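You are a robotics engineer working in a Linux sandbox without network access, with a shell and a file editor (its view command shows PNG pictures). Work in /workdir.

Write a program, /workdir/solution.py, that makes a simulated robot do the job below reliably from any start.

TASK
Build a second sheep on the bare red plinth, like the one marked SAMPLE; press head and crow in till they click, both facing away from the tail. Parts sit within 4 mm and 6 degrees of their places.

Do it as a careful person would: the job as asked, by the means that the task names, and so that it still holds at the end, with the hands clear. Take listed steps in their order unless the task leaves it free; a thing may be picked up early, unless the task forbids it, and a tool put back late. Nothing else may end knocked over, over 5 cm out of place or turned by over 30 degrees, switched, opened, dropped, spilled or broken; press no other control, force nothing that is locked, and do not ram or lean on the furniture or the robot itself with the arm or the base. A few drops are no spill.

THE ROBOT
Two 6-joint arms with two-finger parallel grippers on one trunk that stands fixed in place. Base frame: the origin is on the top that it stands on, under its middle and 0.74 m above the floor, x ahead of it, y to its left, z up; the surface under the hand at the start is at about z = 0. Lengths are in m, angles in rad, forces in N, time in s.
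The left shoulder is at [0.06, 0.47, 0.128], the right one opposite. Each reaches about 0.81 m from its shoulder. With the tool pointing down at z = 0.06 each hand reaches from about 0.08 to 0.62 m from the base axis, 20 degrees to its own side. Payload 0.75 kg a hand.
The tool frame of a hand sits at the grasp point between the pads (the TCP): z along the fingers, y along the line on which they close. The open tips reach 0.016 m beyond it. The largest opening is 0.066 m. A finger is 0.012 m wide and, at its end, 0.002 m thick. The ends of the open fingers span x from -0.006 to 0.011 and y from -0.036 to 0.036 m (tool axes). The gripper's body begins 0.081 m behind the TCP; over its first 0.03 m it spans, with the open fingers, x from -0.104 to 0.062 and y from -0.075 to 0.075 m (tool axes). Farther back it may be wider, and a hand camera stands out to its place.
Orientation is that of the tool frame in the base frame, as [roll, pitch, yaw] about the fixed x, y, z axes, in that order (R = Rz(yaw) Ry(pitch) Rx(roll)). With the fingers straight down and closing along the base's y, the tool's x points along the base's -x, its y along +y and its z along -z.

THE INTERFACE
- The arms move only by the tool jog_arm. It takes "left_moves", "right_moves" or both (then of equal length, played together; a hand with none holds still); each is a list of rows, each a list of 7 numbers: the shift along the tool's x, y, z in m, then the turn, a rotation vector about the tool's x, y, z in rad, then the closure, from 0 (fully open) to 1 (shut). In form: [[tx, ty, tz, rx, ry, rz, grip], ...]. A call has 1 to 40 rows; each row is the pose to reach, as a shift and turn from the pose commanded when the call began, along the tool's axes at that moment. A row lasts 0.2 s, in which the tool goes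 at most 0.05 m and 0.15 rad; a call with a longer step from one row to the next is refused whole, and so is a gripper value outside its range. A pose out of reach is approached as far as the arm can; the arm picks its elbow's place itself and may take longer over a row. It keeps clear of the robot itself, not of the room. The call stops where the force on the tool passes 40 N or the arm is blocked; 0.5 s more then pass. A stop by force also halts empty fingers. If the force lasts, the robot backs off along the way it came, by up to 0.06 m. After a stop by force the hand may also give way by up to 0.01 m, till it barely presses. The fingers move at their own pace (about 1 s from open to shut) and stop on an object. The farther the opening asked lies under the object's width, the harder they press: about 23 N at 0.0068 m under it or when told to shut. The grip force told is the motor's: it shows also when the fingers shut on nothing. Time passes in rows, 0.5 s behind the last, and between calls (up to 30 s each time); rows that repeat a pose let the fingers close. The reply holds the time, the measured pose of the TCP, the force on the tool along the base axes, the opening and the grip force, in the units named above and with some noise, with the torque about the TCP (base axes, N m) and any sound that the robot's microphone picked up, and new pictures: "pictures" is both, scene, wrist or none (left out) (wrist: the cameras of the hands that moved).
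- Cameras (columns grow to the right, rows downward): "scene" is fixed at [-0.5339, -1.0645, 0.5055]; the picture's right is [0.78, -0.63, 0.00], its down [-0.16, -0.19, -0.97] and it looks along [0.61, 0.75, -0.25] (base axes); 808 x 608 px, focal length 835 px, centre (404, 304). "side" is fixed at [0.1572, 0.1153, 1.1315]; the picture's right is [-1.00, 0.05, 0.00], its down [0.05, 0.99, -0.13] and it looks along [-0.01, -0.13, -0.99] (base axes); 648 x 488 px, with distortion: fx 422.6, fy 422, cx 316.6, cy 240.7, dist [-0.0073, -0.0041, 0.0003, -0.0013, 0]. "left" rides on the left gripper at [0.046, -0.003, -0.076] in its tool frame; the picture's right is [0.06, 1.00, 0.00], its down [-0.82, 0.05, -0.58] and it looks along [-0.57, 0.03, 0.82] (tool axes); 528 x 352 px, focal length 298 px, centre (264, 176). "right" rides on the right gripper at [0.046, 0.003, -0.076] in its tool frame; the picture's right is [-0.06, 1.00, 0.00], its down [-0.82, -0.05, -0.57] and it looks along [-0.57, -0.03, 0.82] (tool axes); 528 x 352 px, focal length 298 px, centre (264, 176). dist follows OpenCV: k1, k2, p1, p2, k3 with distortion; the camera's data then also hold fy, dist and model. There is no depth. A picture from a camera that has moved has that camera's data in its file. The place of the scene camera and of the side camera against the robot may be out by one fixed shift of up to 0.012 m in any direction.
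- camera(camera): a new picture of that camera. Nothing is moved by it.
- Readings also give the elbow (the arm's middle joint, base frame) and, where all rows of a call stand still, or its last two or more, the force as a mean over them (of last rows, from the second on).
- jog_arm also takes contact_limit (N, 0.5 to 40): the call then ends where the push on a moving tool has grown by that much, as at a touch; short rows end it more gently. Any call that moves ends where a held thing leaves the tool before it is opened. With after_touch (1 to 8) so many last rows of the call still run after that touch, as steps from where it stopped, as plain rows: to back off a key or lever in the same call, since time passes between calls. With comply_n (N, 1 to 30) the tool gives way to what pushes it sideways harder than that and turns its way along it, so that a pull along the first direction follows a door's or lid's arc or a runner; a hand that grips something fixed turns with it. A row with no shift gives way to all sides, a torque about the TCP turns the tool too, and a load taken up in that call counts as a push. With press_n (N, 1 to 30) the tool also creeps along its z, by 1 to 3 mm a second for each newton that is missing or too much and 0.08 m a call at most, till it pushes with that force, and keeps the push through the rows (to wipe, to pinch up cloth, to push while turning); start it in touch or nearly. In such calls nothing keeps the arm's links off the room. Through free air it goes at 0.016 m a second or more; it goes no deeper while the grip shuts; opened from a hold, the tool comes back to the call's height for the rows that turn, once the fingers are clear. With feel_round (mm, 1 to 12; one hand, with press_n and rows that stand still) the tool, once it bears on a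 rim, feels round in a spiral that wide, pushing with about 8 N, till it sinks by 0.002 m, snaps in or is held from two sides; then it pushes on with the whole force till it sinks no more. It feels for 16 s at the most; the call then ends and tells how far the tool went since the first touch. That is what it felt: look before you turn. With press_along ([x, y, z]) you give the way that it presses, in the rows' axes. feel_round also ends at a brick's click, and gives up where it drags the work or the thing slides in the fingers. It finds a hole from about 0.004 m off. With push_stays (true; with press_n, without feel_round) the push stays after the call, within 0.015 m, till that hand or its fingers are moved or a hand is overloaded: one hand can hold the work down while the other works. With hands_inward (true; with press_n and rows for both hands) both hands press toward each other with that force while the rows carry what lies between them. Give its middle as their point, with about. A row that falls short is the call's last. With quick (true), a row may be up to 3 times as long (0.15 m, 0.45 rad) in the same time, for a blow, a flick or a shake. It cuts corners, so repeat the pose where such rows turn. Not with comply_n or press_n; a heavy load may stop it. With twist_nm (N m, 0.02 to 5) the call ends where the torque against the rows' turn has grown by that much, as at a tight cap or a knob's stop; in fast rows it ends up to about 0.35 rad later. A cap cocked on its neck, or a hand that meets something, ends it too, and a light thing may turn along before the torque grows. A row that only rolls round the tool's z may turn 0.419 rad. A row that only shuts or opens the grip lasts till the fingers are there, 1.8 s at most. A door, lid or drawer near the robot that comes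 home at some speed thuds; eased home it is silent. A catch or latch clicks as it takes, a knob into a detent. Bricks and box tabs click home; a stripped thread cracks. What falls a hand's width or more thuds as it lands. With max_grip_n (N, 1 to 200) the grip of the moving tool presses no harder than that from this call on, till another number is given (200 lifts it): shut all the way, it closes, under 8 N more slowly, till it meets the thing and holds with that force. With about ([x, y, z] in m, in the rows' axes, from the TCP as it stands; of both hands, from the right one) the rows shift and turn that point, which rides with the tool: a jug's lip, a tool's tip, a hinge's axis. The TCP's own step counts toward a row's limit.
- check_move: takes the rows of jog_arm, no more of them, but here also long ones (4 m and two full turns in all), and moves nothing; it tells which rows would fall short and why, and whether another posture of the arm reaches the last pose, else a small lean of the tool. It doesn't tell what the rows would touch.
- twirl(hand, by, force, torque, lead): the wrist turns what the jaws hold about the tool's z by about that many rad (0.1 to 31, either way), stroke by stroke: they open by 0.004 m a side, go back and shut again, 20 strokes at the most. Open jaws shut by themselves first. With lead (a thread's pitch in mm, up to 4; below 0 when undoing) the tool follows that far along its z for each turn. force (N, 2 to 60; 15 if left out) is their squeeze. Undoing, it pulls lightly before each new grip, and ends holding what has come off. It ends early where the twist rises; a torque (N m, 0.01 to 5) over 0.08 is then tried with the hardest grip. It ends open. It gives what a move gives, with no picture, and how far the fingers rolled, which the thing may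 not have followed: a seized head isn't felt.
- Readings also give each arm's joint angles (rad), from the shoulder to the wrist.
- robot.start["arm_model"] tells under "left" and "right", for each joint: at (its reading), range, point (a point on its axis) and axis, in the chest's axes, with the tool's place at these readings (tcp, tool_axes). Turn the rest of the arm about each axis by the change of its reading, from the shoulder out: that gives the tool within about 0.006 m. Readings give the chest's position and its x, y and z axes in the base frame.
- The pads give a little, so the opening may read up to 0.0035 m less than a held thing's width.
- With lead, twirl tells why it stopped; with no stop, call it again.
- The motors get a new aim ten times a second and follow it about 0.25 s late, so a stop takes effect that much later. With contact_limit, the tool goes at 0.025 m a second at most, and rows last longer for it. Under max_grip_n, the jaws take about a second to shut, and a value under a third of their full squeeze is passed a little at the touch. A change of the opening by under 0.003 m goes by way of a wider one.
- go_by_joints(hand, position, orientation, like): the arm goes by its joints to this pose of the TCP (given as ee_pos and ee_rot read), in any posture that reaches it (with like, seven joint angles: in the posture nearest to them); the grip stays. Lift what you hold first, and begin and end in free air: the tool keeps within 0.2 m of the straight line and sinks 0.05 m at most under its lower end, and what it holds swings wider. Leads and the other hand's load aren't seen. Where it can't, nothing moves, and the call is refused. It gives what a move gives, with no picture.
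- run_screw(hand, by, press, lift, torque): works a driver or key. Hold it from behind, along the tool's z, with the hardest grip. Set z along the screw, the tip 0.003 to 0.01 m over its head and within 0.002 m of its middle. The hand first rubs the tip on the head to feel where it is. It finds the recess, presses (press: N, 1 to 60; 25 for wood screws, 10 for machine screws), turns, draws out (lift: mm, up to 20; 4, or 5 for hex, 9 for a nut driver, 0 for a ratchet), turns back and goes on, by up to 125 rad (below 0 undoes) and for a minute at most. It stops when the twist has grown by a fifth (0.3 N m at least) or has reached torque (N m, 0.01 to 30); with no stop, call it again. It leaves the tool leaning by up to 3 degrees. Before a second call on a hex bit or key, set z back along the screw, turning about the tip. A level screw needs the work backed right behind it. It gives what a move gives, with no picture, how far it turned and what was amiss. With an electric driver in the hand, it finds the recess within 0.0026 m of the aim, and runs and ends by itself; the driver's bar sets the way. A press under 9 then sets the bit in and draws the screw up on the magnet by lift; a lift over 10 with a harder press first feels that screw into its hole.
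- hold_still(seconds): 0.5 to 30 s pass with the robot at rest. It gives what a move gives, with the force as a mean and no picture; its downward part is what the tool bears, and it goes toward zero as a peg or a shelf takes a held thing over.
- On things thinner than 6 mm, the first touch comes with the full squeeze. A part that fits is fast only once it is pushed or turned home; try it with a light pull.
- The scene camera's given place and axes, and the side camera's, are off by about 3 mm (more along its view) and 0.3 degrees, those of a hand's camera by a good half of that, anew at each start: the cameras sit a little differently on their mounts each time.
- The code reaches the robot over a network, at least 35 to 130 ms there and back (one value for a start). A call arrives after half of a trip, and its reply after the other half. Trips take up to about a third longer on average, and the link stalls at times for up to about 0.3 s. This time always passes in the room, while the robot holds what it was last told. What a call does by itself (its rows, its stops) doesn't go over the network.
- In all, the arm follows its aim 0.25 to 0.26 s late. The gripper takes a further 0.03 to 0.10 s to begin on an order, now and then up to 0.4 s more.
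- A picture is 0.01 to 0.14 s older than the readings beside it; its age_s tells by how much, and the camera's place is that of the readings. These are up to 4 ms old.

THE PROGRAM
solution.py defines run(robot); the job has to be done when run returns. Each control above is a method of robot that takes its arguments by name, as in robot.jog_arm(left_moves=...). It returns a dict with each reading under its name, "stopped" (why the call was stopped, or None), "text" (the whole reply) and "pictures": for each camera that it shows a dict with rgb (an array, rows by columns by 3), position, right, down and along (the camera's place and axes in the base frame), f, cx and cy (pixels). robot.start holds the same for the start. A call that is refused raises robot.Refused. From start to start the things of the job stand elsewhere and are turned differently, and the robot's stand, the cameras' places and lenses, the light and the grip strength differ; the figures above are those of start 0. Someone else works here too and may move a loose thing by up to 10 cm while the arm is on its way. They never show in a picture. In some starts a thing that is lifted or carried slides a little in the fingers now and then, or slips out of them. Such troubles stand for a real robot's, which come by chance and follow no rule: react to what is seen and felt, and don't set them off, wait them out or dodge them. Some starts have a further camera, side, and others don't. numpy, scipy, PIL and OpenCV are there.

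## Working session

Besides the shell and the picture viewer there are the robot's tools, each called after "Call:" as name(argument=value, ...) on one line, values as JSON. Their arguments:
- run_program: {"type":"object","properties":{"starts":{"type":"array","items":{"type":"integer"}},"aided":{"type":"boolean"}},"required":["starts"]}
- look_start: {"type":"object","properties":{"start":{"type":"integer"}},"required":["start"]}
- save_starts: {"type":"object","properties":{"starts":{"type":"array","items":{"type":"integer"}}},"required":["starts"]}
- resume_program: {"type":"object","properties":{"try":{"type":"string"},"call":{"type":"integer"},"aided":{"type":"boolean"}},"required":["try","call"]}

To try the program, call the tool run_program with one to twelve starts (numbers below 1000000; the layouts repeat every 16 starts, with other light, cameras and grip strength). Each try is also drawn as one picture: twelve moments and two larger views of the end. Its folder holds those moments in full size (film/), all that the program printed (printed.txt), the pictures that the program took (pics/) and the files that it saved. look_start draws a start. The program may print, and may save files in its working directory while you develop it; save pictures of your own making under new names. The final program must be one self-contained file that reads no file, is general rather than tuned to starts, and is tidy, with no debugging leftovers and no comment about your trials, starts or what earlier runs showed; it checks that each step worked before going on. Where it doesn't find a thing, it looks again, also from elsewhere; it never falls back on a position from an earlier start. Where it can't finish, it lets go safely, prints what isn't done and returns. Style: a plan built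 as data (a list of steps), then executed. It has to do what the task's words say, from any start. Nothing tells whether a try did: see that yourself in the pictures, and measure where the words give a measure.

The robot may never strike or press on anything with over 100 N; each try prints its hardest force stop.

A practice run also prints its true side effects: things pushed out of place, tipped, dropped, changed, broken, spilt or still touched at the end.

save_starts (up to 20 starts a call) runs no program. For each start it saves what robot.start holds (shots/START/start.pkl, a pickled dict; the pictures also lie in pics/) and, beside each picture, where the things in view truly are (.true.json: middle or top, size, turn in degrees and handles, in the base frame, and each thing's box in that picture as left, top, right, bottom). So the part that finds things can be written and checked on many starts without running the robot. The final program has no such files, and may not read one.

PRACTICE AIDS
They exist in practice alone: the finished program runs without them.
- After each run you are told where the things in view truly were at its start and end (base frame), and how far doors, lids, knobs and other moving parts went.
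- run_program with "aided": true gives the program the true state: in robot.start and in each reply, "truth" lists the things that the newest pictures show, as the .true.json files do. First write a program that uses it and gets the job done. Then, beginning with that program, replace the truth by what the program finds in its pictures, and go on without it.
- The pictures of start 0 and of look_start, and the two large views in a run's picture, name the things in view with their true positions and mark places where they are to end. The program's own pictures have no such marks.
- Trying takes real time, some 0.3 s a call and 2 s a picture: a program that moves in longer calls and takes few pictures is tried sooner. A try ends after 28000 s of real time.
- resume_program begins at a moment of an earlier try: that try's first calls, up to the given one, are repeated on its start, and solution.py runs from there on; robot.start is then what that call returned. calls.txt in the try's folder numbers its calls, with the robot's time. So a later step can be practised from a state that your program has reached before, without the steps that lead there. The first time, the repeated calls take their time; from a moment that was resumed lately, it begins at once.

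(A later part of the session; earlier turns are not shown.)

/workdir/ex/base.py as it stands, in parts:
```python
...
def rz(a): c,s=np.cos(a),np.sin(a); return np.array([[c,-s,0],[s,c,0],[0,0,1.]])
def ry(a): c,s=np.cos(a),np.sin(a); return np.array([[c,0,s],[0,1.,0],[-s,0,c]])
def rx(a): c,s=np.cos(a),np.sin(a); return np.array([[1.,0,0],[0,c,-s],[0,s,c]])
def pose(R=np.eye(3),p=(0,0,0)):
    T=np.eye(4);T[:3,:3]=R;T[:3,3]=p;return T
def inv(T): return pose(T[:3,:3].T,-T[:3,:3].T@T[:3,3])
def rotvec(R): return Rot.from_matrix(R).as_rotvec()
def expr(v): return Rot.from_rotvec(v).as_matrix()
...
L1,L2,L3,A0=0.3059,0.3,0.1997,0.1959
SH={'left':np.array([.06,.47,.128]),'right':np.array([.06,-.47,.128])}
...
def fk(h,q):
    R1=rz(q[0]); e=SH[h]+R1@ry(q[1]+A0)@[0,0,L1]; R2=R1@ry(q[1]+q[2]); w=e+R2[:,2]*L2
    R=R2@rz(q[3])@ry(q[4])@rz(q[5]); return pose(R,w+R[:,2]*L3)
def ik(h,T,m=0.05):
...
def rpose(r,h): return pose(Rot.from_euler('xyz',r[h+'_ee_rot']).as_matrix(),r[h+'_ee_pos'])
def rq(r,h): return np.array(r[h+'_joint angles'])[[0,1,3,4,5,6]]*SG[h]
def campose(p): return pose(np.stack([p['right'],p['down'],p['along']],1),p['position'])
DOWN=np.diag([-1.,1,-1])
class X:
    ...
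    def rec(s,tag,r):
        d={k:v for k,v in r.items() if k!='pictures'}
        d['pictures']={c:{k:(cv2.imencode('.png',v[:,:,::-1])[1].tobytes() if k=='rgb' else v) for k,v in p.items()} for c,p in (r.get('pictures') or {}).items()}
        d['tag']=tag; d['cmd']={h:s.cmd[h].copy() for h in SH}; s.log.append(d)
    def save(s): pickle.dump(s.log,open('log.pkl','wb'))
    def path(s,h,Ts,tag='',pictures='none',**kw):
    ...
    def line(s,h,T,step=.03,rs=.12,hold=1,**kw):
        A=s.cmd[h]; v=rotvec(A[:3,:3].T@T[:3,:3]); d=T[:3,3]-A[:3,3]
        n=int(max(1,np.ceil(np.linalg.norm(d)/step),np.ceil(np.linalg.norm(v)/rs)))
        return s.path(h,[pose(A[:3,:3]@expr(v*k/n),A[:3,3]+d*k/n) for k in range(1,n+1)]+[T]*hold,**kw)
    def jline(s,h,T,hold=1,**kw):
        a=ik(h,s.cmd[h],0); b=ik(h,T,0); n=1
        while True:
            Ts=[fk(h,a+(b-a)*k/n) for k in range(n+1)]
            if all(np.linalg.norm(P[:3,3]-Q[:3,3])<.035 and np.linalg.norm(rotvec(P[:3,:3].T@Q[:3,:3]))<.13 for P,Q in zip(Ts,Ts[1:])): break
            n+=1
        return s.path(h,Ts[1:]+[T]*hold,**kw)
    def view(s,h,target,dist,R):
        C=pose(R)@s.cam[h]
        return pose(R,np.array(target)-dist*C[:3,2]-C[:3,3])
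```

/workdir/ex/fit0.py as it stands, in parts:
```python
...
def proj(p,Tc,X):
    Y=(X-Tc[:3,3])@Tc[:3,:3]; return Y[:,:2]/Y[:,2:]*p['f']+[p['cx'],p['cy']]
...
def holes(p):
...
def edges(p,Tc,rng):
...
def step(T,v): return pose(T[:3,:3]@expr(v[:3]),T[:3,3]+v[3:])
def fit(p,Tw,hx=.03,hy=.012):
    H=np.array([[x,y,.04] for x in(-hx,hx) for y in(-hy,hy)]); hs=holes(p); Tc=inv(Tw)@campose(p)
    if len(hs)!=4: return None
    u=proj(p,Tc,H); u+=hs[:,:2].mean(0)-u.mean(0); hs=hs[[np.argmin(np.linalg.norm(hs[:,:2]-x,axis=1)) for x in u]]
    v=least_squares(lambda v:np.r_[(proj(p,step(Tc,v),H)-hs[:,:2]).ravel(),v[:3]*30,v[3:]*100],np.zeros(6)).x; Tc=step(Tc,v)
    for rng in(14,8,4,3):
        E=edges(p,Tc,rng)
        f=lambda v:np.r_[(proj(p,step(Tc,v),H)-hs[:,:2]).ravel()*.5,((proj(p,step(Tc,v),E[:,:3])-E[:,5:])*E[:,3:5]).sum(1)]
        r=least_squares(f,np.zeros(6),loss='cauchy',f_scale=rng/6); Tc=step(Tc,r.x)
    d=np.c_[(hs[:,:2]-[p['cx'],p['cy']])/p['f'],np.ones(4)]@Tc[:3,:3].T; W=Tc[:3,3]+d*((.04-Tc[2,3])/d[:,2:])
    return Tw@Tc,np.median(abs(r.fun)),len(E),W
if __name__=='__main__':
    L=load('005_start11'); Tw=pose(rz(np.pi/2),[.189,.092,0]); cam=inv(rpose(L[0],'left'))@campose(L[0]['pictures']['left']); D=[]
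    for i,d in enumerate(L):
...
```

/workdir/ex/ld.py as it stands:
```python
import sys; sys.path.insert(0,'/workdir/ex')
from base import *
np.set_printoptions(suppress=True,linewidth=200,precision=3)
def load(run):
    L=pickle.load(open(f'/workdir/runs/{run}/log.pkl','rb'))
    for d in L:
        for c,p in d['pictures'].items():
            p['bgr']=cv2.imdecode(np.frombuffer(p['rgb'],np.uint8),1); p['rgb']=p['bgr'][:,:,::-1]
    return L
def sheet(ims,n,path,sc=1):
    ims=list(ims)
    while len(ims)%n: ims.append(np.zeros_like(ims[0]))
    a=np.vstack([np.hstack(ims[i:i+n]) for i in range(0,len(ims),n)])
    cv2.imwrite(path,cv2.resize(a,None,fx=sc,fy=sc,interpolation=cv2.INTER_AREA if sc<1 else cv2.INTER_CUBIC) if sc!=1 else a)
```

```bash
cd /workdir/ex; sed -i 's/hx=.03,hy=.012/hx=.031,hy=.0125/' fit0.py; python3 fit0.py >/dev/null; cat > cal0.py <<'E'
from fit0 import *
D=pickle.load(open('/workdir/v/D11.pkl','rb'))[:23]
def frames(h,q):
    R1=rz(q[0]); e=SH[h]+R1@ry(q[1]+A0)@[0,0,L1]; R2=R1@ry(q[1]+q[2]); w=e+R2[:,2]*L2; R3=R2@rz(q[3]); R=R3@ry(q[4])@rz(q[5])
    return np.array([[0,0,1],R1[:,1],R1[:,1],R2[:,2],R3[:,1],R[:,2]]),np.array([SH[h],SH[h],e,w,w,w]),pose(R,w+R[:,2]*L3)
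def grav(h,q):
    A,P,T=frames(h,q); e,w=P[2],P[3]
    ms=[(.8,(P[1]+e)/2,1),(.35,e+(w-e)*.35,2),(.42,e+(w-e)*.85,3),(.1,w+T[:3,2]*.05,4),(.65,(T@[-.008,0,-.1,1])[:3],5)]
    return np.array([sum(m*np.cross(c-P[j],[0,0,-9.81])@A[j] for m,c,k in ms if k>=j) for j in range(6)])
if __name__=='__main__':
  for mode in range(4):
    def res(v):
        o=[]
        for q,Tr,T in D:
            q=ik('left',Tr,0); g=grav('left',q)
            dq=v[:6].copy()
            if mode>=1: dq+=v[12:18]*g*.01
            if mode>=2: dq+=v[18:24]*np.tanh(g/.05)*.01
            M=fk('left',q+dq)@pose(expr(v[6:9]),v[9:12])
            if mode>=3: M=pose(expr(v[24:27]),v[27:30])@M
            o.append(np.r_[(M[:3,3]-T[:3,3])*1e3,np.degrees(rotvec(M[:3,:3]@T[:3,:3].T))*3])
        return np.array(o)
    r=least_squares(lambda v:np.r_[res(v).ravel(),v[:6]*10,v[6:9]*100,v[9:12]*300,v[12:24]*.1,v[24:]*10],np.zeros(30))
    v=r.x; print(mode,res(v).std(0)/[1,1,1,3,3,3],'\n off',np.degrees(v[:6]),np.degrees(v[6:9]),v[9:12]*1e3,'\n flex',v[12:18],v[18:24],np.degrees(v[24:27]),v[27:]*1e3)
  for (q,_,_),e in zip(D,res(v)): print(q,grav('left',q).round(2),(e/[1,1,1,3,3,3]).round(2))
E
python3 cal0.py
```

```text
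0 [1.344 1.297 0.975 0.345 0.422 0.181] 
 off [-0.407  0.783 -0.108  2.484  0.62  -2.656] [ 0.234 -0.134 -0.027] [-0.385 -1.416 -4.028] 
 flex [0. 0. 0. 0. 0. 0.] [0. 0. 0. 0. 0. 0.] [0. 0. 0.] [0. 0. 0.]
1 [1.392 1.274 0.957 0.313 0.381 0.201] 
 off [-0.422  0.742 -2.265  2.572  0.395 -2.674] [ 0.253 -0.177 -0.027] [-0.452 -1.398 -4.783] 
 flex [-0.     0.017  1.161 -1.454 -1.694 -6.574] [0. 0. 0. 0. 0. 0.] [0. 0. 0.] [0. 0. 0.]
2 [1.376 1.285 0.951 0.306 0.384 0.197] 
 off [-0.426  0.374 -1.084  2.59   0.397 -2.691] [ 0.255 -0.2   -0.027] [-0.511 -1.399 -4.805] 
 flex [-0.     0.016  1.112 -2.203 -2.639 -0.042] [ 0.     0.655 -1.89   0.115  0.195 -0.649] [0. 0. 0.] [0. 0. 0.]
3 [1.302 1.125 0.864 0.303 0.392 0.166] 
 off [-0.286 -0.013  0.387  2.34   1.13  -2.904] [ 0.312 -0.093 -0.029] [-0.265 -1.752 -5.081] 
 flex [ 0.     0.185 -0.256 -0.503 -1.098 -0.196] [ 0.    -0.021  0.675  0.074  0.122 -0.408] [-0.604 -0.466 -0.35 ] [ 1.923 -3.666 -1.453]
[-0.995  0.559  0.922 -0.464  1.73  -2.501] [ 0.    7.46  3.51  0.27 -0.07  0.02] [-2.7  -2.65 -0.67  0.62 -0.92 -0.37]
[-1.264  0.456  1.119  0.236  2.046  0.798] [ 0.    6.83  3.33 -0.11 -0.28 -0.01] [ 0.03 -0.85  0.12  0.32 -0.04  0.02]
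[-0.953 -0.164  2.025 -0.353  1.342  0.168] [ 0.    3.67  3.49  0.22 -0.   -0.02] [ 0.29  0.12  0.88  0.06  0.08 -0.05]
[-1.21   0.297  1.384  0.225  1.696  1.312] [ 0.    6.18  3.45 -0.1  -0.15 -0.01] [ 1.66 -1.01  0.29  0.29  0.44 -0.25]
[-0.963  0.218  1.606 -0.351  1.696  0.065] [ 0.    5.63  3.31  0.23 -0.2  -0.02] [ 1.32  0.23  0.44  0.11  0.32 -0.2 ]
[-1.194 -0.248  2.098  0.162  1.131  0.754] [ 0.    3.33  3.63 -0.06  0.14  0.01] [ 0.01  0.88  0.53 -0.14  0.02  0.11]
[-1.166 -0.058  1.843 -0.108  1.456  0.024] [ 0.    4.31  3.52  0.07 -0.02 -0.01] [-0.32 -0.34  0.61  0.16 -0.05  0.03]
[-0.923  0.295  1.318 -0.274  2.019  0.276] [ 0.    6.05  3.34  0.19 -0.27 -0.02] [ 3.47 -0.72 -1.63  0.12  0.92 -0.27]
[-1.079  0.473  1.189  0.031  1.93   1.124] [ 0.    6.9   3.33  0.03 -0.28 -0.02] [-1.56  1.19  0.35 -0.23 -0.5   0.13]
[-1.141 -0.028  1.855  0.148  1.253  1.216] [ 0.    4.52  3.56 -0.05  0.06  0.01] [-0.02  0.15 -1.19 -0.21  0.24  0.16]
[-0.97   0.337  1.426 -0.119  1.758  1.028] [ 0.    6.25  3.32  0.12 -0.23 -0.02] [-2.12  2.63 -0.96 -0.68 -0.49  0.33]
[-0.93   0.335  1.311 -0.024  1.735  1.595] [ 0.    6.36  3.44  0.07 -0.16 -0.01] [-2.25  2.9   0.32 -0.74 -0.67  0.31]
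[-1.168  0.469  1.098  0.19   1.972  1.237] [ 0.    6.92  3.37 -0.07 -0.25 -0.02] [ 0.7  -0.61 -0.34  0.13  0.17 -0.08]
[-1.002 -0.215  2.004 -0.449  1.356 -0.38 ] [ 0.    3.48  3.59  0.26  0.03 -0.02] [-0.4  -0.38  0.68  0.12 -0.2  -0.04]
[-0.993 -0.216  1.997  0.023  1.201  1.279] [0.   3.55 3.66 0.03 0.12 0.01] [ 0.13 -0.46 -2.21 -0.33  0.33  0.11]
[-0.864  0.408  1.192 -0.553  1.539 -2.608] [ 0.    6.85  3.58  0.34 -0.04  0.02] [-0.67  0.79  1.1  -0.24 -0.44  0.06]
[-1.063 -0.14   2.039 -0.291  1.236 -0.007] [ 0.    3.81  3.49  0.17  0.04 -0.01] [-0.05 -0.09  1.23  0.15  0.06  0.05]
[-1.124  0.03   1.84  -0.138  1.389  0.162] [ 0.    4.72  3.43  0.1  -0.03 -0.01] [ 0.19 -0.25  0.6   0.21  0.11 -0.02]
[-1.381 -0.255  1.965  0.154  1.454  0.066] [ 0.    3.28  3.62 -0.1   0.03  0.01] [ 0.14 -0.12 -0.84 -0.19 -0.14  0.09]
[-1.243  0.384  1.374 -0.176  1.768 -0.721] [ 0.    6.49  3.33  0.08 -0.22  0.01] [-0.19 -0.46 -0.05  0.1  -0.2   0.01]
[-1.213  0.541  1.051 -0.255  2.073 -0.744] [ 0.    7.18  3.31  0.12 -0.3   0.01] [ 0.95 -0.47 -0.24  0.19  0.19 -0.1 ]
[-1.112  0.262  1.511 -0.009  1.695  0.702] [ 0.    5.91  3.36  0.04 -0.18 -0.01] [ 0.73  0.01  0.52  0.14 -0.07 -0.11]
[-1.211  0.271  1.546 -0.25   1.527 -0.974] [ 0.    6.    3.4   0.12 -0.11  0.  ] [ 0.64 -0.47  0.44 -0.06  0.24  0.04]
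```

```bash
cd /workdir/ex; cat > cal1.py <<'E'
from cal0 import *
D=pickle.load(open('/workdir/v/D11.pkl','rb'))
prev=None
for q,Tr,T in D:
    q=ik('left',Tr,0); qt=ik('left',T@pose(p=[0.0005,0.0014,0.002]),0)
    print(np.degrees(q).round(0),np.degrees(qt-q).round(2),grav('left',q).round(2)[3:5],'' if prev is None else np.sign(q-prev)); prev=q
E
python3 cal1.py
```

```text
[ -57.   32.   53.  -27.   99. -143.] [ 0.39  0.85 -0.5   1.62  1.15 -2.4 ] [ 0.27 -0.07] 
[-72.  26.  64.  13. 117.  46.] [-0.35  0.83 -0.58  2.25  1.03 -2.81] [-0.11 -0.28] [-1. -1.  1.  1.  1.  1.]
[-55.  -9. 116. -20.  77.  10.] [-0.13  0.5   0.13  2.04  0.38 -2.1 ] [ 0.22 -0.  ] [ 1. -1.  1. -1. -1. -1.]
[-69.  17.  79.  13.  97.  75.] [-0.68  0.47  0.03  2.57  0.78 -3.47] [-0.1  -0.14] [-1.  1. -1.  1.  1.  1.]
[-55.  13.  92. -20.  97.   4.] [-0.43  0.58 -0.2   2.25  0.56 -2.78] [ 0.23 -0.2 ] [ 1. -1.  1. -1. -1. -1.]
[-68. -14. 120.   9.  65.  43.] [-0.32  0.67 -0.13  2.3   0.61 -2.62] [-0.06  0.14] [-1. -1.  1.  1. -1.  1.]
[-67.  -3. 106.  -6.  83.   1.] [-0.07  0.41  0.11  2.2   0.37 -2.27] [ 0.07 -0.02] [ 1.  1. -1. -1.  1. -1.]
[-53.  17.  75. -16. 116.  16.] [-0.77  0.03  0.04  2.49  0.55 -3.32] [ 0.19 -0.27] [ 1.  1. -1. -1.  1.  1.]
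[-62.  27.  68.   2. 111.  64.] [-0.19  2.07 -2.39  2.23  2.42 -2.23] [ 0.03 -0.28] [-1.  1. -1.  1. -1.  1.]
[-65.  -2. 106.   9.  72.  70.] [-0.5   0.65 -0.52  2.6   1.3  -2.74] [-0.05  0.06] [-1. -1.  1.  1. -1.  1.]
[-56.  19.  82.  -7. 101.  59.] [-0.33  2.35 -2.86  2.34  2.96 -2.38] [ 0.12 -0.23] [ 1.  1. -1. -1.  1. -1.]
[-53.  19.  75.  -1. 100.  91.] [-0.38  2.66 -3.16  2.33  3.11 -2.29] [ 0.07 -0.16] [ 1.  1. -1.  1. -1.  1.]
[-67.  27.  63.  11. 113.  71.] [-0.5   1.   -0.9   2.43  1.42 -2.91] [-0.07 -0.25] [-1.  1. -1.  1.  1. -1.]
[-57. -12. 115. -26.  78. -22.] [ 0.21  0.4   0.28  1.86  0.5  -1.69] [0.26 0.03] [ 1. -1.  1. -1. -1. -1.]
[-57. -12. 114.   1.  69.  73.] [-0.51  0.41 -0.45  2.67  1.34 -2.77] [0.03 0.12] [ 1. -1. -1.  1. -1.  1.]
[ -49.   23.   68.  -32.   88. -150.] [-0.33  1.6  -1.59  2.41  1.78 -3.03] [ 0.34 -0.04] [ 1.  1. -1. -1.  1. -1.]
[-61.  -8. 117. -17.  71.  -1.] [-0.05  0.46  0.25  2.05  0.24 -1.93] [0.17 0.04] [-1. -1.  1.  1. -1.  1.]
[-64.   2. 105.  -8.  80.   9.] [-0.21  0.44  0.07  2.24  0.35 -2.43] [ 0.1  -0.03] [-1.  1. -1.  1.  1.  1.]
[-79. -15. 113.   9.  83.   4.] [-0.23  0.35 -0.06  2.28  0.79 -2.53] [-0.1   0.03] [-1. -1.  1.  1.  1. -1.]
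[-71.  22.  79. -10. 101. -41.] [-0.21  0.78 -0.49  2.4   0.87 -2.55] [ 0.08 -0.22] [ 1.  1. -1. -1.  1. -1.]
[-70.  31.  60. -15. 119. -43.] [-0.45  0.8  -0.63  2.57  0.87 -2.94] [ 0.12 -0.3 ] [ 1.  1. -1. -1.  1. -1.]
[-64.  15.  87.  -0.  97.  40.] [-0.33  0.85 -0.52  2.15  1.   -2.75] [ 0.04 -0.18] [ 1. -1.  1.  1. -1.  1.]
[-69.  15.  89. -14.  87. -56.] [-0.49  0.56 -0.14  2.76  0.54 -2.82] [ 0.12 -0.11] [-1.  1.  1. -1. -1. -1.]
[-69.  16.  89. -14.  88. -56.] [-0.36  0.61 -0.21  2.57  0.55 -2.68] [ 0.12 -0.11] [1. 1. 1. 1. 1. 1.]
[-69.  16.  89. -14.  88. -56.] [-0.27  0.61 -0.17  2.49  0.54 -2.55] [ 0.12 -0.12] [ 1.  1. -1.  1.  1.  1.]
[-69.  16.  89. -14.  88. -56.] [-0.28  0.66 -0.22  2.5   0.62 -2.56] [ 0.12 -0.12] [-1.  1. -1. -1. -1. -1.]
[-69.  16.  89. -14.  88. -56.] [-0.44  0.61 -0.15  2.67  0.52 -2.76] [ 0.12 -0.12] [-1. -1.  1. -1. -1. -1.]
[-69.  16.  89. -14.  87. -56.] [-0.51  0.56 -0.1   2.79  0.47 -2.8 ] [ 0.12 -0.12] [ 1.  1.  1. -1. -1. -1.]
[-69.  16.  90. -14.  87. -56.] [-0.5   0.57 -0.14  2.69  0.53 -2.89] [ 0.12 -0.13] [ 1.  1.  1.  1. -1.  1.]
[-69.  16.  90. -14.  87. -56.] [-0.44  0.63 -0.2   2.68  0.61 -2.71] [ 0.12 -0.13] [ 1. -1.  1. -1. -1. -1.]
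[-69.  16.  89. -14.  87. -56.] [-0.51  0.59 -0.14  2.75  0.44 -2.86] [ 0.12 -0.12] [-1.  1. -1. -1.  1.  1.]
[-69.  16.  89. -14.  88. -56.] [-0.47  0.54 -0.08  2.71  0.48 -2.77] [ 0.12 -0.12] [-1.  1. -1. -1.  1. -1.]
[-69.  16.  89. -14.  88. -56.] [-0.46  0.54 -0.1   2.72  0.47 -2.77] [ 0.12 -0.12] [-1.  1. -1. -1.  1. -1.]
[-69.  16.  89. -14.  88. -56.] [-0.48  0.54 -0.09  2.68  0.49 -2.83] [ 0.12 -0.12] [ 1. -1. -1. -1. -1.  1.]
[-69.  16.  88. -14.  88. -56.] [-0.5   0.49 -0.01  2.76  0.35 -2.85] [ 0.12 -0.12] [-1.  1. -1. -1. -1. -1.]
```

```bash
cd /workdir/ex; cat > cal2.py <<'E'
from cal0 import *
L=load('005_start11'); Tw=pose(rz(np.pi/2),[.189,.092,0]); cam=inv(rpose(L[0],'left'))@campose(L[0]['pictures']['left']); O=[]
H=np.array([[x,y,.04] for x in(-.031,.031) for y in(-.0125,.0125)])
for i,d in enumerate(L[:29]):
    if d['tag'] in('plinth','step') and d['pictures']:
        p=d['pictures']['left']; r=fit(p,Tw)
        if r is None: continue
        Tc=inv(Tw)@r[0]; E=edges(p,Tc,3); hs=holes(p); u=proj(p,Tc,H); hs=hs[[np.argmin(np.linalg.norm(hs[:,:2]-x,axis=1)) for x in u]]
        q=ik('left',rpose(d,'left'),0); O.append((i,p,q,grav('left',q),E,hs,Tc))
def imres(p,Tc,E,hs,k=np.zeros(5)):
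    p=dict(f=p['f']*(1+k[0]*.01),cx=p['cx']+k[1],cy=p['cy']+k[2])
    def pr(X):
        u=proj(p,Tc,X); c=np.array([p['cx'],p['cy']]); r2=((u-c)**2).sum(1,keepdims=True)/p['f']**2
        return c+(u-c)*(1+k[4]*.01*r2)
    return np.r_[(pr(H)-hs[:,:2]).ravel()*.5,((pr(E[:,:3])-E[:,5:])*E[:,3:5]).sum(1)+k[3]]
for mode in range(4):
    def res(v):
        o=[]
        for i,p,q,g,E,hs,_ in O:
            dq=v[:6].copy()
            if mode>=1: dq+=v[12:18]*g*.01+v[18:24]*np.tanh(g/.05)*.01
            if mode>=3: dq+=v[35:41]*np.sin(q)*.01+v[41:47]*np.cos(q)*.01
            M=pose(expr(v[24:27]),v[27:30])@fk('left',q+dq)@pose(expr(v[6:9]),v[9:12])
            o.append(imres(p,inv(Tw)@M@cam,E,hs,v[30:35]*(mode>=2)))
        return o
    r=least_squares(lambda v:np.r_[np.concatenate(res(v)),v[:6]*10,v[6:9]*100,v[9:12]*300,v[12:24]*.1,v[24:27]*100,v[27:30]*500,v[30:]*.1],np.zeros(47),loss='soft_l1',f_scale=.3,x_scale='jac',max_nfev=40)
    v=r.x; print(mode,np.array([np.median(abs(x)) for x in res(v)]).round(2),'\n off',np.degrees(v[:6]),np.degrees(v[6:9]),v[9:12]*1e3,'\n flex',v[12:18],v[18:24],np.degrees(v[24:27]),v[27:30]*1e3,v[30:35],v[35:])
print([o[1]['age_s'] for o in O])
E
python3 cal2.py
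```

```text
0 [0.2  0.27 0.09 0.18 0.14 0.21 0.32 0.28 0.25 0.27 0.16 0.29 0.15 0.11 0.26 0.19 0.26 0.2  0.33 0.18 0.19 0.32 0.25] 
 off [-0.117  0.799 -0.003  2.355  0.929 -2.437] [ 0.328 -0.071 -0.014] [-1.254 -0.7   -1.699] 
 flex [ 0. -0.  0.  0. -0.  0.] [-0. -0.  0. -0.  0.  0.] [-0.292 -0.565 -0.088] [ 0.033 -2.822  1.316] [0. 0. 0. 0. 0.] [0. 0. 0. 0. 0. 0. 0. 0. 0. 0. 0. 0.]
1 [0.18 0.19 0.1  0.24 0.12 0.09 0.27 0.31 0.2  0.2  0.21 0.27 0.17 0.13 0.24 0.16 0.25 0.22 0.29 0.16 0.17 0.42 0.22] 
 off [-0.105 -0.005  0.164  2.299  0.983 -2.581] [ 0.312 -0.136 -0.014] [-0.98  -1.007 -2.337] 
 flex [-0.     0.067 -0.071 -0.511 -0.281  0.578] [ 0.    -0.011  0.287  0.063  0.035 -0.141] [ 0.046 -0.409 -0.236] [ 0.136 -2.407 -2.717] [0. 0. 0. 0. 0.] [0. 0. 0. 0. 0. 0. 0. 0. 0. 0. 0. 0.]
2 [0.25 0.18 0.07 0.27 0.13 0.09 0.34 0.19 0.17 0.12 0.21 0.23 0.14 0.15 0.14 0.19 0.2  0.22 0.18 0.13 0.14 0.47 0.16] 
 off [-0.114  0.062  0.065  2.287  0.984 -2.809] [ 0.222 -0.407 -0.016] [-3.784 -0.932  0.598] 
 flex [ 0.     0.075  0.024 -0.208 -0.083  0.74 ] [0.    0.098 0.116 0.056 0.015 0.115] [ 0.015 -0.581 -0.359] [ 0.163 -2.104 -1.778] [-0.694  0.638  2.092 -0.415 -3.465] [0. 0. 0. 0. 0. 0. 0. 0. 0. 0. 0. 0.]
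3 [0.21 0.14 0.09 0.18 0.09 0.07 0.26 0.24 0.12 0.16 0.12 0.21 0.19 0.14 0.19 0.14 0.09 0.17 0.14 0.14 0.12 0.33 0.15] 
 off [-1.463 -2.022  2.294  2.129 -0.013 -2.701] [ 0.207 -0.118 -0.016] [-4.247 -1.031 -0.666] 
 flex [-0.     2.088 -1.943 -2.493  0.264  0.678] [-0.    -3.539  4.025  0.019  0.166  0.36 ] [ 0.056 -0.53  -0.267] [ 0.129 -3.365 -5.799] [-1.786  0.286  0.923 -0.387 -3.569] [ -2.245 -11.762  -0.665  -1.209   1.913   0.051   0.787  -2.277   0.864   0.426   0.046  -0.011]
[0.04, 0.054, 0.039, 0.055, 0.029, 0.038, 0.05, 0.032, 0.054, 0.035, 0.026, 0.041, 0.056, 0.036, 0.041, 0.045, 0.04, 0.056, 0.041, 0.028, 0.046, 0.055, 0.028]
```

```bash
cd /workdir/ex; cat > cal3.py <<'E'
exec(open('cal2.py').read().split('for mode')[0])
from scipy.sparse import lil_matrix
def rs(v,free):
    o=[]; k=v[:10]*free
    for j,(i,p,q,g,E,hs,Tc) in enumerate(O):
        E=E.copy(); E[:,0]*=1; E[:,1]*=1+k[5]*.01; E[:,2]=.04+(E[:,2]-.04)*(1+k[6]*.01)
        global H; H=np.array([[x*(1+k[7]*.01),y*(1+k[8]*.01),.04+k[9]*.001] for x in(-.031,.031) for y in(-.0125,.0125)])
        o.append(imres(p,step(Tc,v[10+6*j:16+6*j]*.01),E,hs,k))
    return o
for free in ([0]*10,[0,1,1,1,0,1,1,1,1,1],[1]*10):
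    free=np.array(free); n=10+6*len(O); o=rs(np.zeros(n),free); S=lil_matrix((sum(map(len,o)),n)); a=0
    for j,x in enumerate(o): S[a:a+len(x),:10]=1; S[a:a+len(x),10+6*j:16+6*j]=1; a+=len(x)
    v=np.zeros(n)
    from scipy.optimize._numdiff import approx_derivative
    for it in range(8):
        r=np.concatenate(rs(v,free)); J=approx_derivative(lambda v:np.concatenate(rs(v,free)),v,method='2-point',abs_step=1e-5,sparsity=S).toarray(); w=1/(1+(r/.3)**2)
        v-=np.linalg.solve(J.T@(J*w[:,None])+1e-3*np.eye(n),J.T@(w*r))
    print(v[:10]*free,np.median(abs(r)))
E
python3 cal3.py; cd ..; python3 - <<'E'
import sys; sys.path.insert(0,'ex')
from ld import *
L=load('005_start11')
a=L[12]['pictures']['left']['bgr']; c=[d for d in L if d['tag']=='crow' and d['pictures']]
sheet([L[28]['pictures']['left']['bgr'][90:270,170:350]]+[d['pictures']['left']['bgr'][90:290,160:360][:180,:180] for d in c][:5],3,'v/a.png',3)
E
```

```text
[0. 0. 0. 0. 0. 0. 0. 0. 0. 0.] 0.10255585890011142
[ 0.     1.984  1.66   0.961  0.    -0.689 -7.307  1.97   1.493 -0.009] 0.10357817316663787
[-2.103  1.29   0.055  1.331 -3.687 -1.096 -8.062  1.342  0.963  0.402] 0.08680578653798943
```

View /workdir/v/a.png

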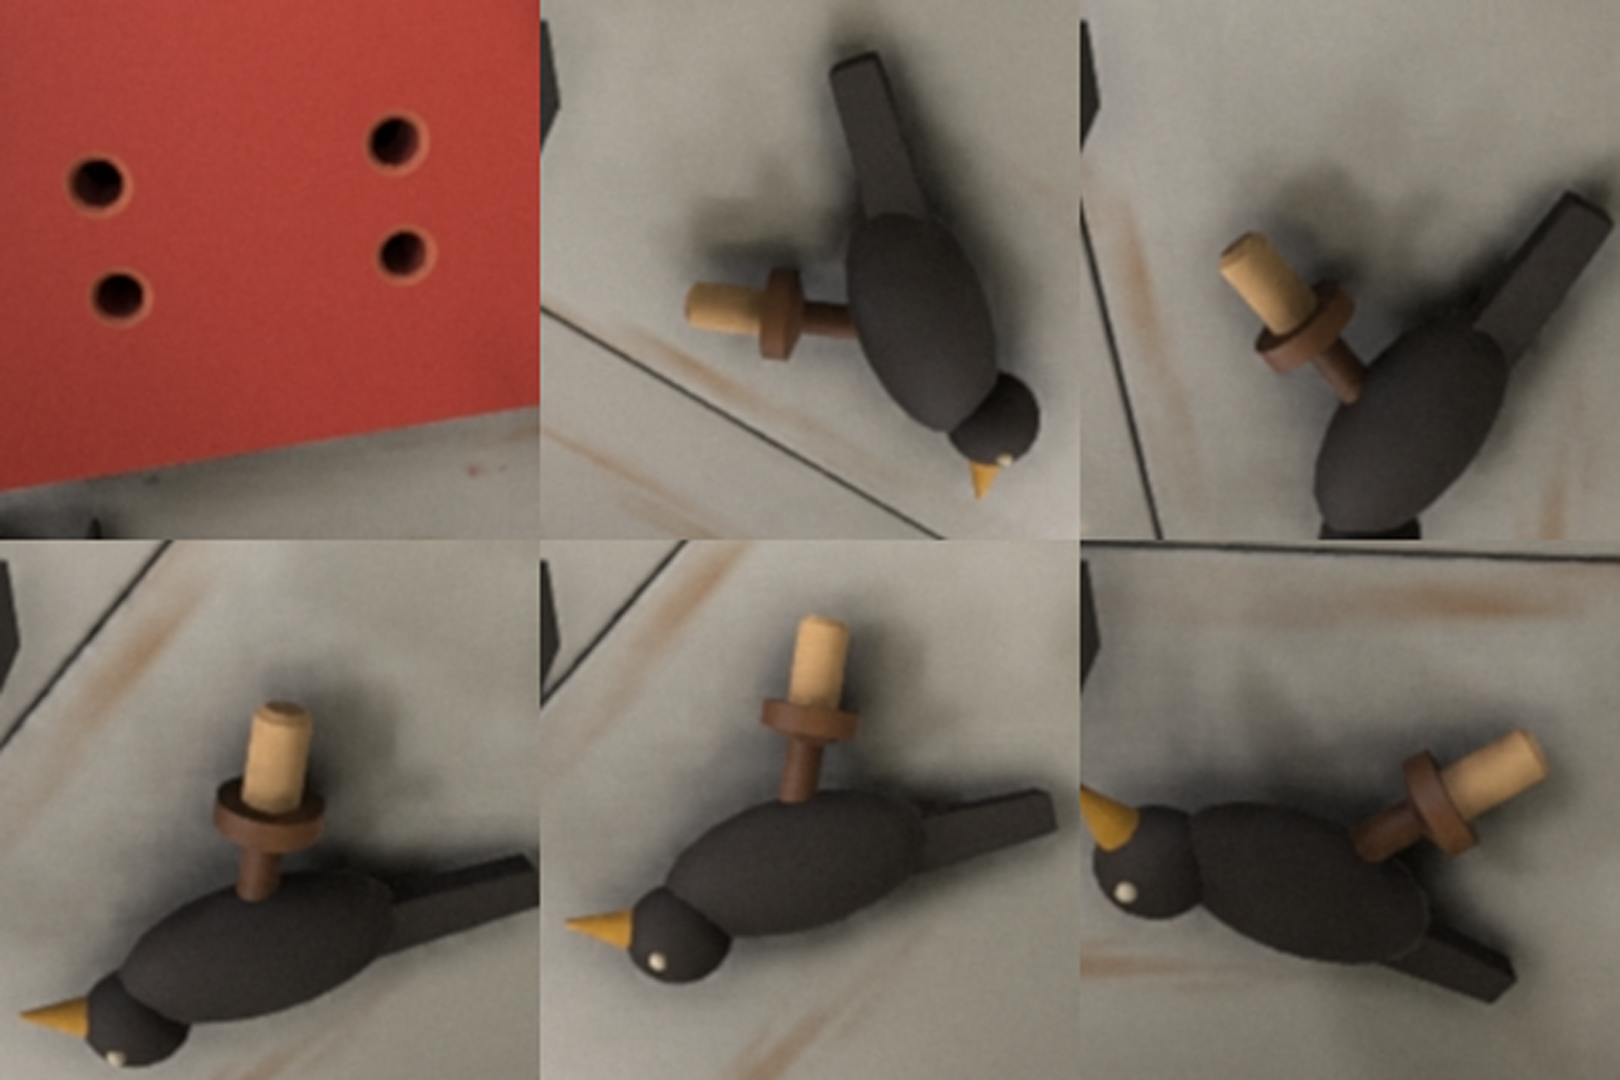

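```bash
cd /workdir/ex; cat > dist0.py <<'E'
from ld import *
from scipy.ndimage import map_coordinates
import glob
def lines(im):
    g=im.astype(float).mean(2); bh=cv2.morphologyEx(g,cv2.MORPH_BLACKHAT,np.ones((7,7))); m=((bh>18)&(cv2.morphologyEx(g,cv2.MORPH_CLOSE,np.ones((7,7)))>90)).astype(np.uint8)
    out=[]; ls=cv2.HoughLines(m,1,np.pi/360,140); used=[]
    for rho,th in ([] if ls is None else ls[:,0]):
        if any(abs(rho-a)<15 and abs(th-b)<.1 for a,b in used): continue
        used.append((rho,th)); n=np.array([np.cos(th),np.sin(th)]); d=np.array([-n[1],n[0]]); t=np.arange(-700,700,2.); s=np.arange(-4,4.1,.5)
        P=rho*n+t[:,None,None]*d+s[None,:,None]*n; v=map_coordinates(bh*cv2.dilate(m,np.ones((3,3))),[P[...,1],P[...,0]],order=1); ok=(v.max(1)>18)&(v[:,[0,-1]].max(1)<3)
        if ok.sum()<80: continue
        o=(v[ok]*s).sum(1)/v[ok].sum(1); out.append(rho*n+t[ok,None]*d+o[:,None]*n+.5)
    return out
def cost(Ls,k):
    c=[]
    for P in Ls:
        x=(P-[264,176])/297.9; x=x*(1-k*(x**2).sum(1,keepdims=True)); x-=x.mean(0); r=x@np.linalg.svd(x,full_matrices=False)[2][1]*297.9/(1-k*.3); c.append(np.log1p((r/.2)**2).sum())
    return sum(c)
L=load('005_start11'); Ls=sum([lines(d['pictures']['left']['bgr']) for d in L if 'left' in d['pictures']],[])
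ks=np.arange(-.08,.06,.005); print(len(Ls),ks[np.argmin([cost(Ls,k) for k in ks])],[round(cost(Ls,k)) for k in ks[::2]])
for f in sorted(glob.glob('../shots/*/pics/000_[lr]*.png')):
    Ls=[l for l in lines(cv2.imread(f)) if np.ptp(l,axis=0).max()>400]
    if Ls: print(f[9:-4],len(Ls),round(ks[np.argmin([cost(Ls,k) for k in ks])],3),end=' | ')
E
python3 dist0.py
```

```text
51 6.938893903907228e-17 [16673, 15380, 13933, 12299, 10439, 8337, 6018, 3646, 2479, 3843, 6260, 8628, 10741, 12618, 14287]
0/pics/000_left 1 0.0 | 0/pics/000_right 1 0.0 | 1/pics/000_right 1 0.0 | 10/pics/000_left 1 0.0 | 10/pics/000_right 1 -0.005 | 1000/pics/000_left 2 0.0 | 1000/pics/000_right 1 0.0 | 1001/pics/000_right 1 -0.005 | 11/pics/000_left 1 0.0 | 11/pics/000_right 1 -0.005 | 12/pics/000_right 1 0.0 | 13/pics/000_right 1 -0.005 | 14/pics/000_left 1 0.0 | 14/pics/000_right 1 -0.005 | 16/pics/000_left 1 0.0 | 16/pics/000_right 1 0.0 | 18/pics/000_right 1 -0.005 | 19/pics/000_left 1 0.0 | 19/pics/000_right 1 -0.005 | 20/pics/000_right 1 0.0 | 21/pics/000_right 1 0.0 | 22/pics/000_left 1 0.0 | 23/pics/000_left 1 0.0 | 23/pics/000_right 1 -0.005 | 25/pics/000_left 1 0.0 | 26/pics/000_right 1 0.0 | 27/pics/000_left 1 0.0 | 27/pics/000_right 1 -0.005 | 3/pics/000_left 1 0.0 | 3/pics/000_right 2 0.0 | 30/pics/000_left 1 0.0 | 30/pics/000_right 1 -0.005 | 31/pics/000_right 1 0.0 | 4/pics/000_right 1 -0.005 | 5/pics/000_left 1 0.0 | 5/pics/000_right 1 0.0 | 50002/pics/000_right 1 -0.005 | 6/pics/000_left 1 0.005 | 6/pics/000_right 1 -0.01 | 7/pics/000_left 1 -0.005 | 8/pics/000_left 1 -0.005 | 8/pics/000_right 1 0.0 | 9/pics/000_left 1 0.0 | 9/pics/000_right 1 -0.005 | 
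```

```bash
cd /workdir/ex; cat > fr0.py <<'E'
from cal0 import *
L=load('005_start11'); h='left'
def tau(d,h):
    q=rq(d,h); A,P,T=frames(h,q); F=np.array(d[h+'_contact_force']); M=np.array(d[h+'_torque'])
    return np.array([A[j]@(M+np.cross(T[:3,3]-P[j],F)) for j in range(6)])
fix=inv(L[0]['cmd'][h])@pose(DOWN,L[0]['cmd'][h][:3,3])
rows=[]
for i in range(3,22):
    d=L[i]; q=ik(h,rpose(d,h),0)
    # command is relative, so the initial error rides along on the left
    C=(L[0]['cmd'][h]@fix@inv(L[0]['cmd'][h]))@d['cmd'][h]
    e=np.degrees(q-ik(h,C,0)); rows.append((e,tau(d,h),grav(h,q)))
    print(e.round(2),tau(d,h).round(2),grav(h,q).round(1)[1:3])
e,t,g=map(np.array,zip(*rows))
for j in range(6):
    A=np.c_[t[:,j],g[:,j],np.ones(len(e))]; c=np.linalg.lstsq(A,e[:,j],rcond=None)[0]; print(j,c,(A@c-e[:,j]).std())
for i in range(28,59):
    d=L[i]; print(np.degrees(ik(h,d['cmd'][h],0)-ik(h,L[28]['cmd'][h],0)).round(2),np.degrees(ik(h,rpose(d,h),0)-ik(h,rpose(L[28],h),0)).round(2),tau(d,h).round(2))
E
python3 fr0.py
```

```text
[ 0.03 -0.22 -0.56 -0.03  0.73  0.22] [ 0.32 -0.84 -0.58  0.14  0.36  0.05] [4.2 3.6]
[-0.06 -0.08  0.52  0.55  0.12 -0.07] [-1.41  1.38  4.2   0.53  3.34 -0.01] [7.5 3.5]
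[ 0.06  2.13 -0.31  0.08  0.09 -0.2 ] [-0.5   0.28 -3.13  0.05 -2.8   0.01] [6.8 3.3]
[-0.3   1.2  -0.45  0.66  0.66 -0.22] [ 0.6   0.01 -3.51 -0.32 -1.99  0.05] [3.7 3.5]
[ 0.04 -0.11  0.49  0.01  0.42 -0.21] [ 1.    0.5   3.66 -0.09  2.23 -0.01] [6.2 3.5]
[-0.32  1.75 -0.36  0.58  0.3   0.1 ] [ 0.64  0.01 -3.85 -0.4  -2.49  0.01] [5.6 3.3]
[ 0.03  1.38 -0.55 -0.03  0.89 -0.1 ] [-0.19 -0.07 -3.21  0.05 -1.8  -0.04] [3.3 3.6]
[-0.3  -0.26  0.46  0.53  0.38 -0.05] [-0.38  0.81  3.67  0.14  1.66  0.04] [4.3 3.5]
[-0.23 -0.34  0.64  0.49 -0.11 -0.27] [-0.64  0.33  3.25  0.33  1.7  -0.08] [6.1 3.3]
[ 0.17 -0.05  0.16 -0.16  0.84 -0.07] [0.58 0.8  3.83 0.13 2.65 0.02] [6.9 3.3]
[-0.14  1.65 -0.36  0.31  0.63 -0.44] [-0.07  0.   -3.77  0.12 -2.34 -0.08] [4.5 3.6]
[-0.23 -0.14  0.47  0.57  0.11  0.26] [-0.62  0.82  3.87  0.08  2.01  0.01] [6.2 3.3]
[-0.3   1.46  0.11  0.3   0.49 -0.33] [ 0.05  1.47  2.09  0.03  0.72 -0.04] [6.4 3.4]
[-0.   -0.04  0.3   0.03  0.19  0.22] [ 0.52  1.25  4.44 -0.32  2.63  0.07] [6.9 3.4]
[-0.36  1.31 -0.5   0.6   0.59  0.02] [ 0.65 -0.22 -3.48 -0.43 -1.86  0.05] [3.5 3.6]
[-0.16  1.04  0.36  0.    0.4   0.05] [-0.11  1.52  1.33 -0.15 -0.01 -0.02] [3.5 3.7]
[-0.24 -0.07  0.31  0.64  0.38  0.03] [-1.39  1.69  4.64  0.93  2.99  0.02] [6.8 3.6]
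[-0.02  1.41 -0.36  0.06  0.43 -0.35] [ 0.9  -0.06 -3.6  -0.23 -2.14 -0.08] [3.8 3.5]
[-0.04 -0.53  0.81  0.21 -0.15 -0.58] [-0.25  1.    3.68  0.08  1.6  -0.05] [4.7 3.4]
0 [ 0.031  0.    -0.125] 0.15309675244604404
1 [-0.282 -0.121  1.408] 0.8041774589851141
2 [ 0.114 -0.444  1.524] 0.1924832828161259
3 [0.001 1.579 0.146] 0.16939839785082725
4 [-0.025  0.837  0.466] 0.25209968046475717
5 [ 3.669  1.801 -0.078] 0.1575162784703704
[0. 0. 0. 0. 0. 0.] [0. 0. 0. 0. 0. 0.] [ 0.19 -1.56 -1.95 -0.1  -0.34  0.04]
[ 0.13  0.07 -0.09  0.02  0.06  0.11] [-0.01 -0.01  0.06 -0.   -0.05  0.  ] [-0.04 -0.47  0.06  0.06  0.32 -0.01]
[ 0.26  0.13 -0.19  0.04  0.12  0.23] [ 0.01  0.05  0.01  0.05  0.03 -0.03] [-0.43 -0.92 -0.09 -0.19  0.47  0.02]
[ 0.39  0.2  -0.28  0.07  0.18  0.34] [0.16 0.14 0.06 0.03 0.06 0.04] [-0.23 -0.22  1.48  0.15  1.12  0.01]
[ 0.52  0.26 -0.38  0.09  0.23  0.46] [0.2  0.19 0.   0.04 0.07 0.08] [-0.93 -0.54  1.53 -0.23  1.24 -0.02]
[ 0.77  0.4  -0.57  0.13  0.35  0.68] [ 0.45  0.3  -0.02  0.08  0.15  0.23] [-0.37  0.25  2.7   0.21  1.62 -0.01]
[ 0.64  0.33 -0.47  0.11  0.29  0.57] [ 0.46  0.31 -0.    0.08  0.12  0.25] [-0.17  0.17  2.05  0.23  1.2  -0.03]
[ 0.52  0.26 -0.38  0.09  0.23  0.46] [ 0.46  0.33 -0.03  0.08  0.13  0.24] [-0.19 -0.33  0.83  0.03  0.7  -0.01]
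[ 0.39  0.2  -0.28  0.07  0.18  0.34] [ 0.43  0.34 -0.02  0.08  0.11  0.21] [ 0.29 -0.36  0.25  0.21  0.39  0.  ]
[ 0.26  0.13 -0.19  0.04  0.12  0.23] [0.24 0.33 0.03 0.06 0.05 0.16] [ 0.28 -0.47 -0.47  0.14  0.04  0.06]
[0. 0. 0. 0. 0. 0.] [0.04 0.31 0.04 0.06 0.07 0.02] [ 0.02 -0.75 -0.72 -0.04  0.11  0.06]
[ 0.05 -0.17  0.24  0.01 -0.06  0.06] [0.04 0.4  0.11 0.02 0.06 0.01] [ 0.74 -1.3  -2.23  0.09 -0.67  0.03]
[ 0.1  -0.34  0.49  0.01 -0.12  0.13] [ 0.05  0.35  0.38 -0.01  0.01  0.08] [ 0.23 -1.14 -2.63 -0.22 -1.01  0.01]
[ 0.15 -0.52  0.73  0.02 -0.17  0.19] [ 0.07  0.4   0.56 -0.04 -0.03  0.  ] [ 0.26 -0.71 -2.15 -0.17 -0.91 -0.03]
[ 0.2  -0.69  0.97  0.03 -0.23  0.26] [ 0.05  0.36  0.89 -0.   -0.25 -0.  ] [ 0.1  -0.84 -2.78 -0.31 -1.3  -0.02]
[ 0.3  -1.03  1.46  0.04 -0.34  0.39] [ 0.11  0.41  1.2   0.03 -0.25  0.15] [ 0.41 -0.78 -2.98 -0.22 -1.52 -0.02]
[ 0.25 -0.86  1.22  0.03 -0.29  0.32] [ 0.22  0.31  1.35 -0.04 -0.39  0.16] [ 0.37  0.15 -1.31  0.08 -1.04 -0.01]
[ 0.2  -0.69  0.97  0.03 -0.23  0.26] [ 0.21  0.3   1.36 -0.04 -0.4   0.15] [-0.35  0.21 -0.31 -0.12 -0.47 -0.03]
[ 0.15 -0.52  0.73  0.02 -0.17  0.19] [ 0.21  0.29  1.35 -0.04 -0.38  0.14] [-0.24  0.74  0.74  0.1  -0.02 -0.  ]
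[ 0.1  -0.34  0.49  0.01 -0.12  0.13] [ 0.2   0.33  1.21 -0.02 -0.26  0.22] [-0.43  1.5   3.2   0.44  1.22  0.02]
[0. 0. 0. 0. 0. 0.] [ 0.19  0.3   0.87 -0.06 -0.17  0.22] [-0.1   1.16  3.47  0.61  1.6   0.  ]
[ 0.   -0.05 -0.13  0.    0.17 -0.04] [ 0.1   0.38  0.48 -0.06  0.03  0.06] [-0.41  0.7   3.19  0.41  1.65  0.03]
[ 0.   -0.09 -0.26  0.01  0.34 -0.09] [ 0.08  0.32  0.52 -0.08  0.12  0.04] [-0.31  1.18  3.36  0.43  1.51  0.02]
[ 0.   -0.14 -0.4   0.01  0.52 -0.13] [ 0.1   0.36  0.33 -0.07  0.28  0.02] [-0.43  0.89  3.3   0.36  1.65  0.01]
[ 0.   -0.18 -0.53  0.01  0.69 -0.18] [ 0.1   0.38  0.14 -0.07  0.44 -0.02] [-0.33  1.27  2.87  0.39  1.12  0.04]
[ 0.   -0.27 -0.8   0.02  1.03 -0.27] [ 0.04  0.37 -0.02 -0.07  0.81 -0.22] [-0.2   1.4   3.42  0.54  1.47  0.05]
[ 0.   -0.23 -0.66  0.02  0.86 -0.22] [ 0.06  0.37 -0.08 -0.11  0.8  -0.11] [-0.19  0.47  0.95  0.12  0.4  -0.  ]
[ 0.   -0.18 -0.53  0.01  0.69 -0.18] [ 0.06  0.37 -0.09 -0.11  0.82 -0.12] [0.14 0.36 0.49 0.25 0.3  0.03]
[ 0.   -0.14 -0.4   0.01  0.52 -0.13] [ 0.07  0.36 -0.1  -0.07  0.69 -0.11] [ 0.06 -0.35 -0.28 -0.02  0.2   0.  ]
[ 0.   -0.09 -0.26  0.01  0.34 -0.09] [ 0.05  0.41 -0.15 -0.06  0.6  -0.13] [ 0.2  -0.46 -0.5   0.09  0.11 -0.01]
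[0. 0. 0. 0. 0. 0.] [ 0.05  0.41 -0.14 -0.13  0.5  -0.13] [ 0.52 -0.48 -0.18  0.31  0.33 -0.04]
```

```bash
cd /workdir; cat > ex/e2.py <<'E'
def lookR(az,el,roll=0):
    # camera looks toward azimuth az, el from vertical; roll 0: small camera below
    return rz(az)@ry(-el)@rz(roll)@ry(np.radians(35))@DOWN
def run(robot):
    x=X(robot); t0=time.time(); rng=np.random.default_rng(1)
    def sync(h,T):
        r=robot.go_by_joints(hand=h,position=list(map(float,T[:3,3])),orientation=list(map(float,Rot.from_matrix(T[:3,:3]).as_euler('xyz')))); x.cmd[h]=T; x.rec('sync',r); print(r['text'][-400:])
    def shot(h,P,dist,R,tag,zmin=.06):
        Tt=x.view(h,P,dist,R); q=ik(h,Tt)
        low=min((Tt@c)[2] for c in([-.11,0,-.1,1],[.065,0,-.08,1],[0,.075,-.08,1],[0,-.075,-.08,1]))
        if q is None or Tt[2,3]<zmin or low<zmin or q[1]<-.25 or abs(q[4])<.3: print('skip',tag); return
        if x.cmd[h][2,3]<.12 and np.linalg.norm(x.cmd[h][:3,3]-Tt[:3,3])>.1: x.line(h,x.cmd[h]@pose(p=[0,0,-.03]))
        x.jline(h,Tt,tag=tag,pictures='wrist',hold=2)
    try:
        x.line('right',pose(DOWN,[.26,-.13,.3]))
        x.jline('right',pose(DOWN,[.35,-.47,.34]))
        sync('right',pose(DOWN,[.35,-.4,.34])); h='left'; sync(h,pose(DOWN,[.25,.2,.25]))
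        for az,el,roll in((-1,.5,0),(-2.2,.5,0),(.4,.6,0),(1.3,.6,0),(-.7,.3,0),(-1,.9,0),(2.0,.5,0)): shot(h,[.189,.092,.04],.24,lookR(az,el,roll),'plinth')
        for az,el in((-1.1,.35),(-1.1,.7),(-1.1,1.05),(-.3,.9),(.3,.7),(-2.,.9),(-2.6,.65),(1.2,.45),(-3.3,.45)): shot(h,[.297,.009,.018],.15,lookR(az,el),'head',.05)
        x.jline(h,pose(lookR(-1,.8),[.3,.05,.16]))
        for az,el in((-1.2,.9),(-.8,1.0),(-1.6,1.05)): shot(h,[.305,-.1,.02],.2,lookR(az,el),'block')
        x.jline(h,pose(DOWN,[.35,.15,.22]))
        for az,el in((-.5,.5),(-1.5,.7),(.8,.7),(2.,.5)): shot(h,[.275,.24,.04],.26,lookR(az,el),'rack',.13)
        for az,el in((-.5,.3),(-.5,.9),(-1.7,.7),(.8,.7),(2.,.5)): shot(h,[.46,.243,.04],.2,lookR(az,el),'body',.1)
        x.jline(h,pose(DOWN,[.4,.15,.22]))
        for az,el in((0,1.5),(.3,1.3),(-.6,1.4),(-1.2,1.3),(-.6,1.)): shot(h,[.59,.07,.165],.19,lookR(az,el),'sample',.1)
        x.jline(h,pose(DOWN,[.35,.25,.22]))
        x.jline('right',pose(DOWN,[.3,-.12,.27]))
        Tt=x.view(h,[.3,-.12,.32],.3,lookR(-1.57,1.57)); x.jline(h,Tt,tag='other',pictures='wrist',hold=2)
        for yaw,g in((1.57,0),(1.57,1),(3.1,1),(1.57,.5)):
            x.grip['right']=g
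            x.jline('right',pose(rz(min(yaw,2.3))@DOWN,[.3,-.12,.27]),hold=6)
            r=robot.camera(camera='left'); r2=dict(x.last); r2['pictures']=r['pictures']; x.rec('other',r2); print(list(r))
        x.jline('right',pose(DOWN,[.35,-.4,.34]))
        x.jline(h,pose(DOWN,[.3,.2,.22]))
        for g in(.3,.6,.8,1,0):
            x.grip[h]=g; r=x.line(h,x.cmd[h],tag='fingers',hold=0,pictures='wrist'); print(g,r['left_finger_gap'],r['left_finger_force'],r['time'])
        for h,box in(('left',([.2,0,.17],[.42,.25,.25])),('right',([.2,-.3,.29],[.42,-.05,.33]))):
            n=0
            while n<25:
                Tt=pose(rz(rng.uniform(-1,1))@ry(rng.uniform(-.5,.2))@rx(rng.uniform(-.3,.3))@DOWN,rng.uniform(*box)); q=ik(h,Tt,.15)
                if q is None or q[1]<-.1 or q[2]<.6: continue
                x.jline(h,Tt,tag='fr_'+h,hold=0); n+=1
                for k in range(2):
                    q=q+rng.choice([-1,1],6)*rng.uniform(.3,1,6)*np.array([.015,.05,.035,.025,.025,.025]); x.jline(h,fk(h,q),tag='fr_'+h,hold=0)
            x.jline(h,pose(DOWN,[.35,.3 if h=='left' else -.4,.32]))
    finally:
        x.save(); print('wall',time.time()-t0)
E
cat ex/base.py ex/e2.py > solution.py
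```

```text
(no output)
```

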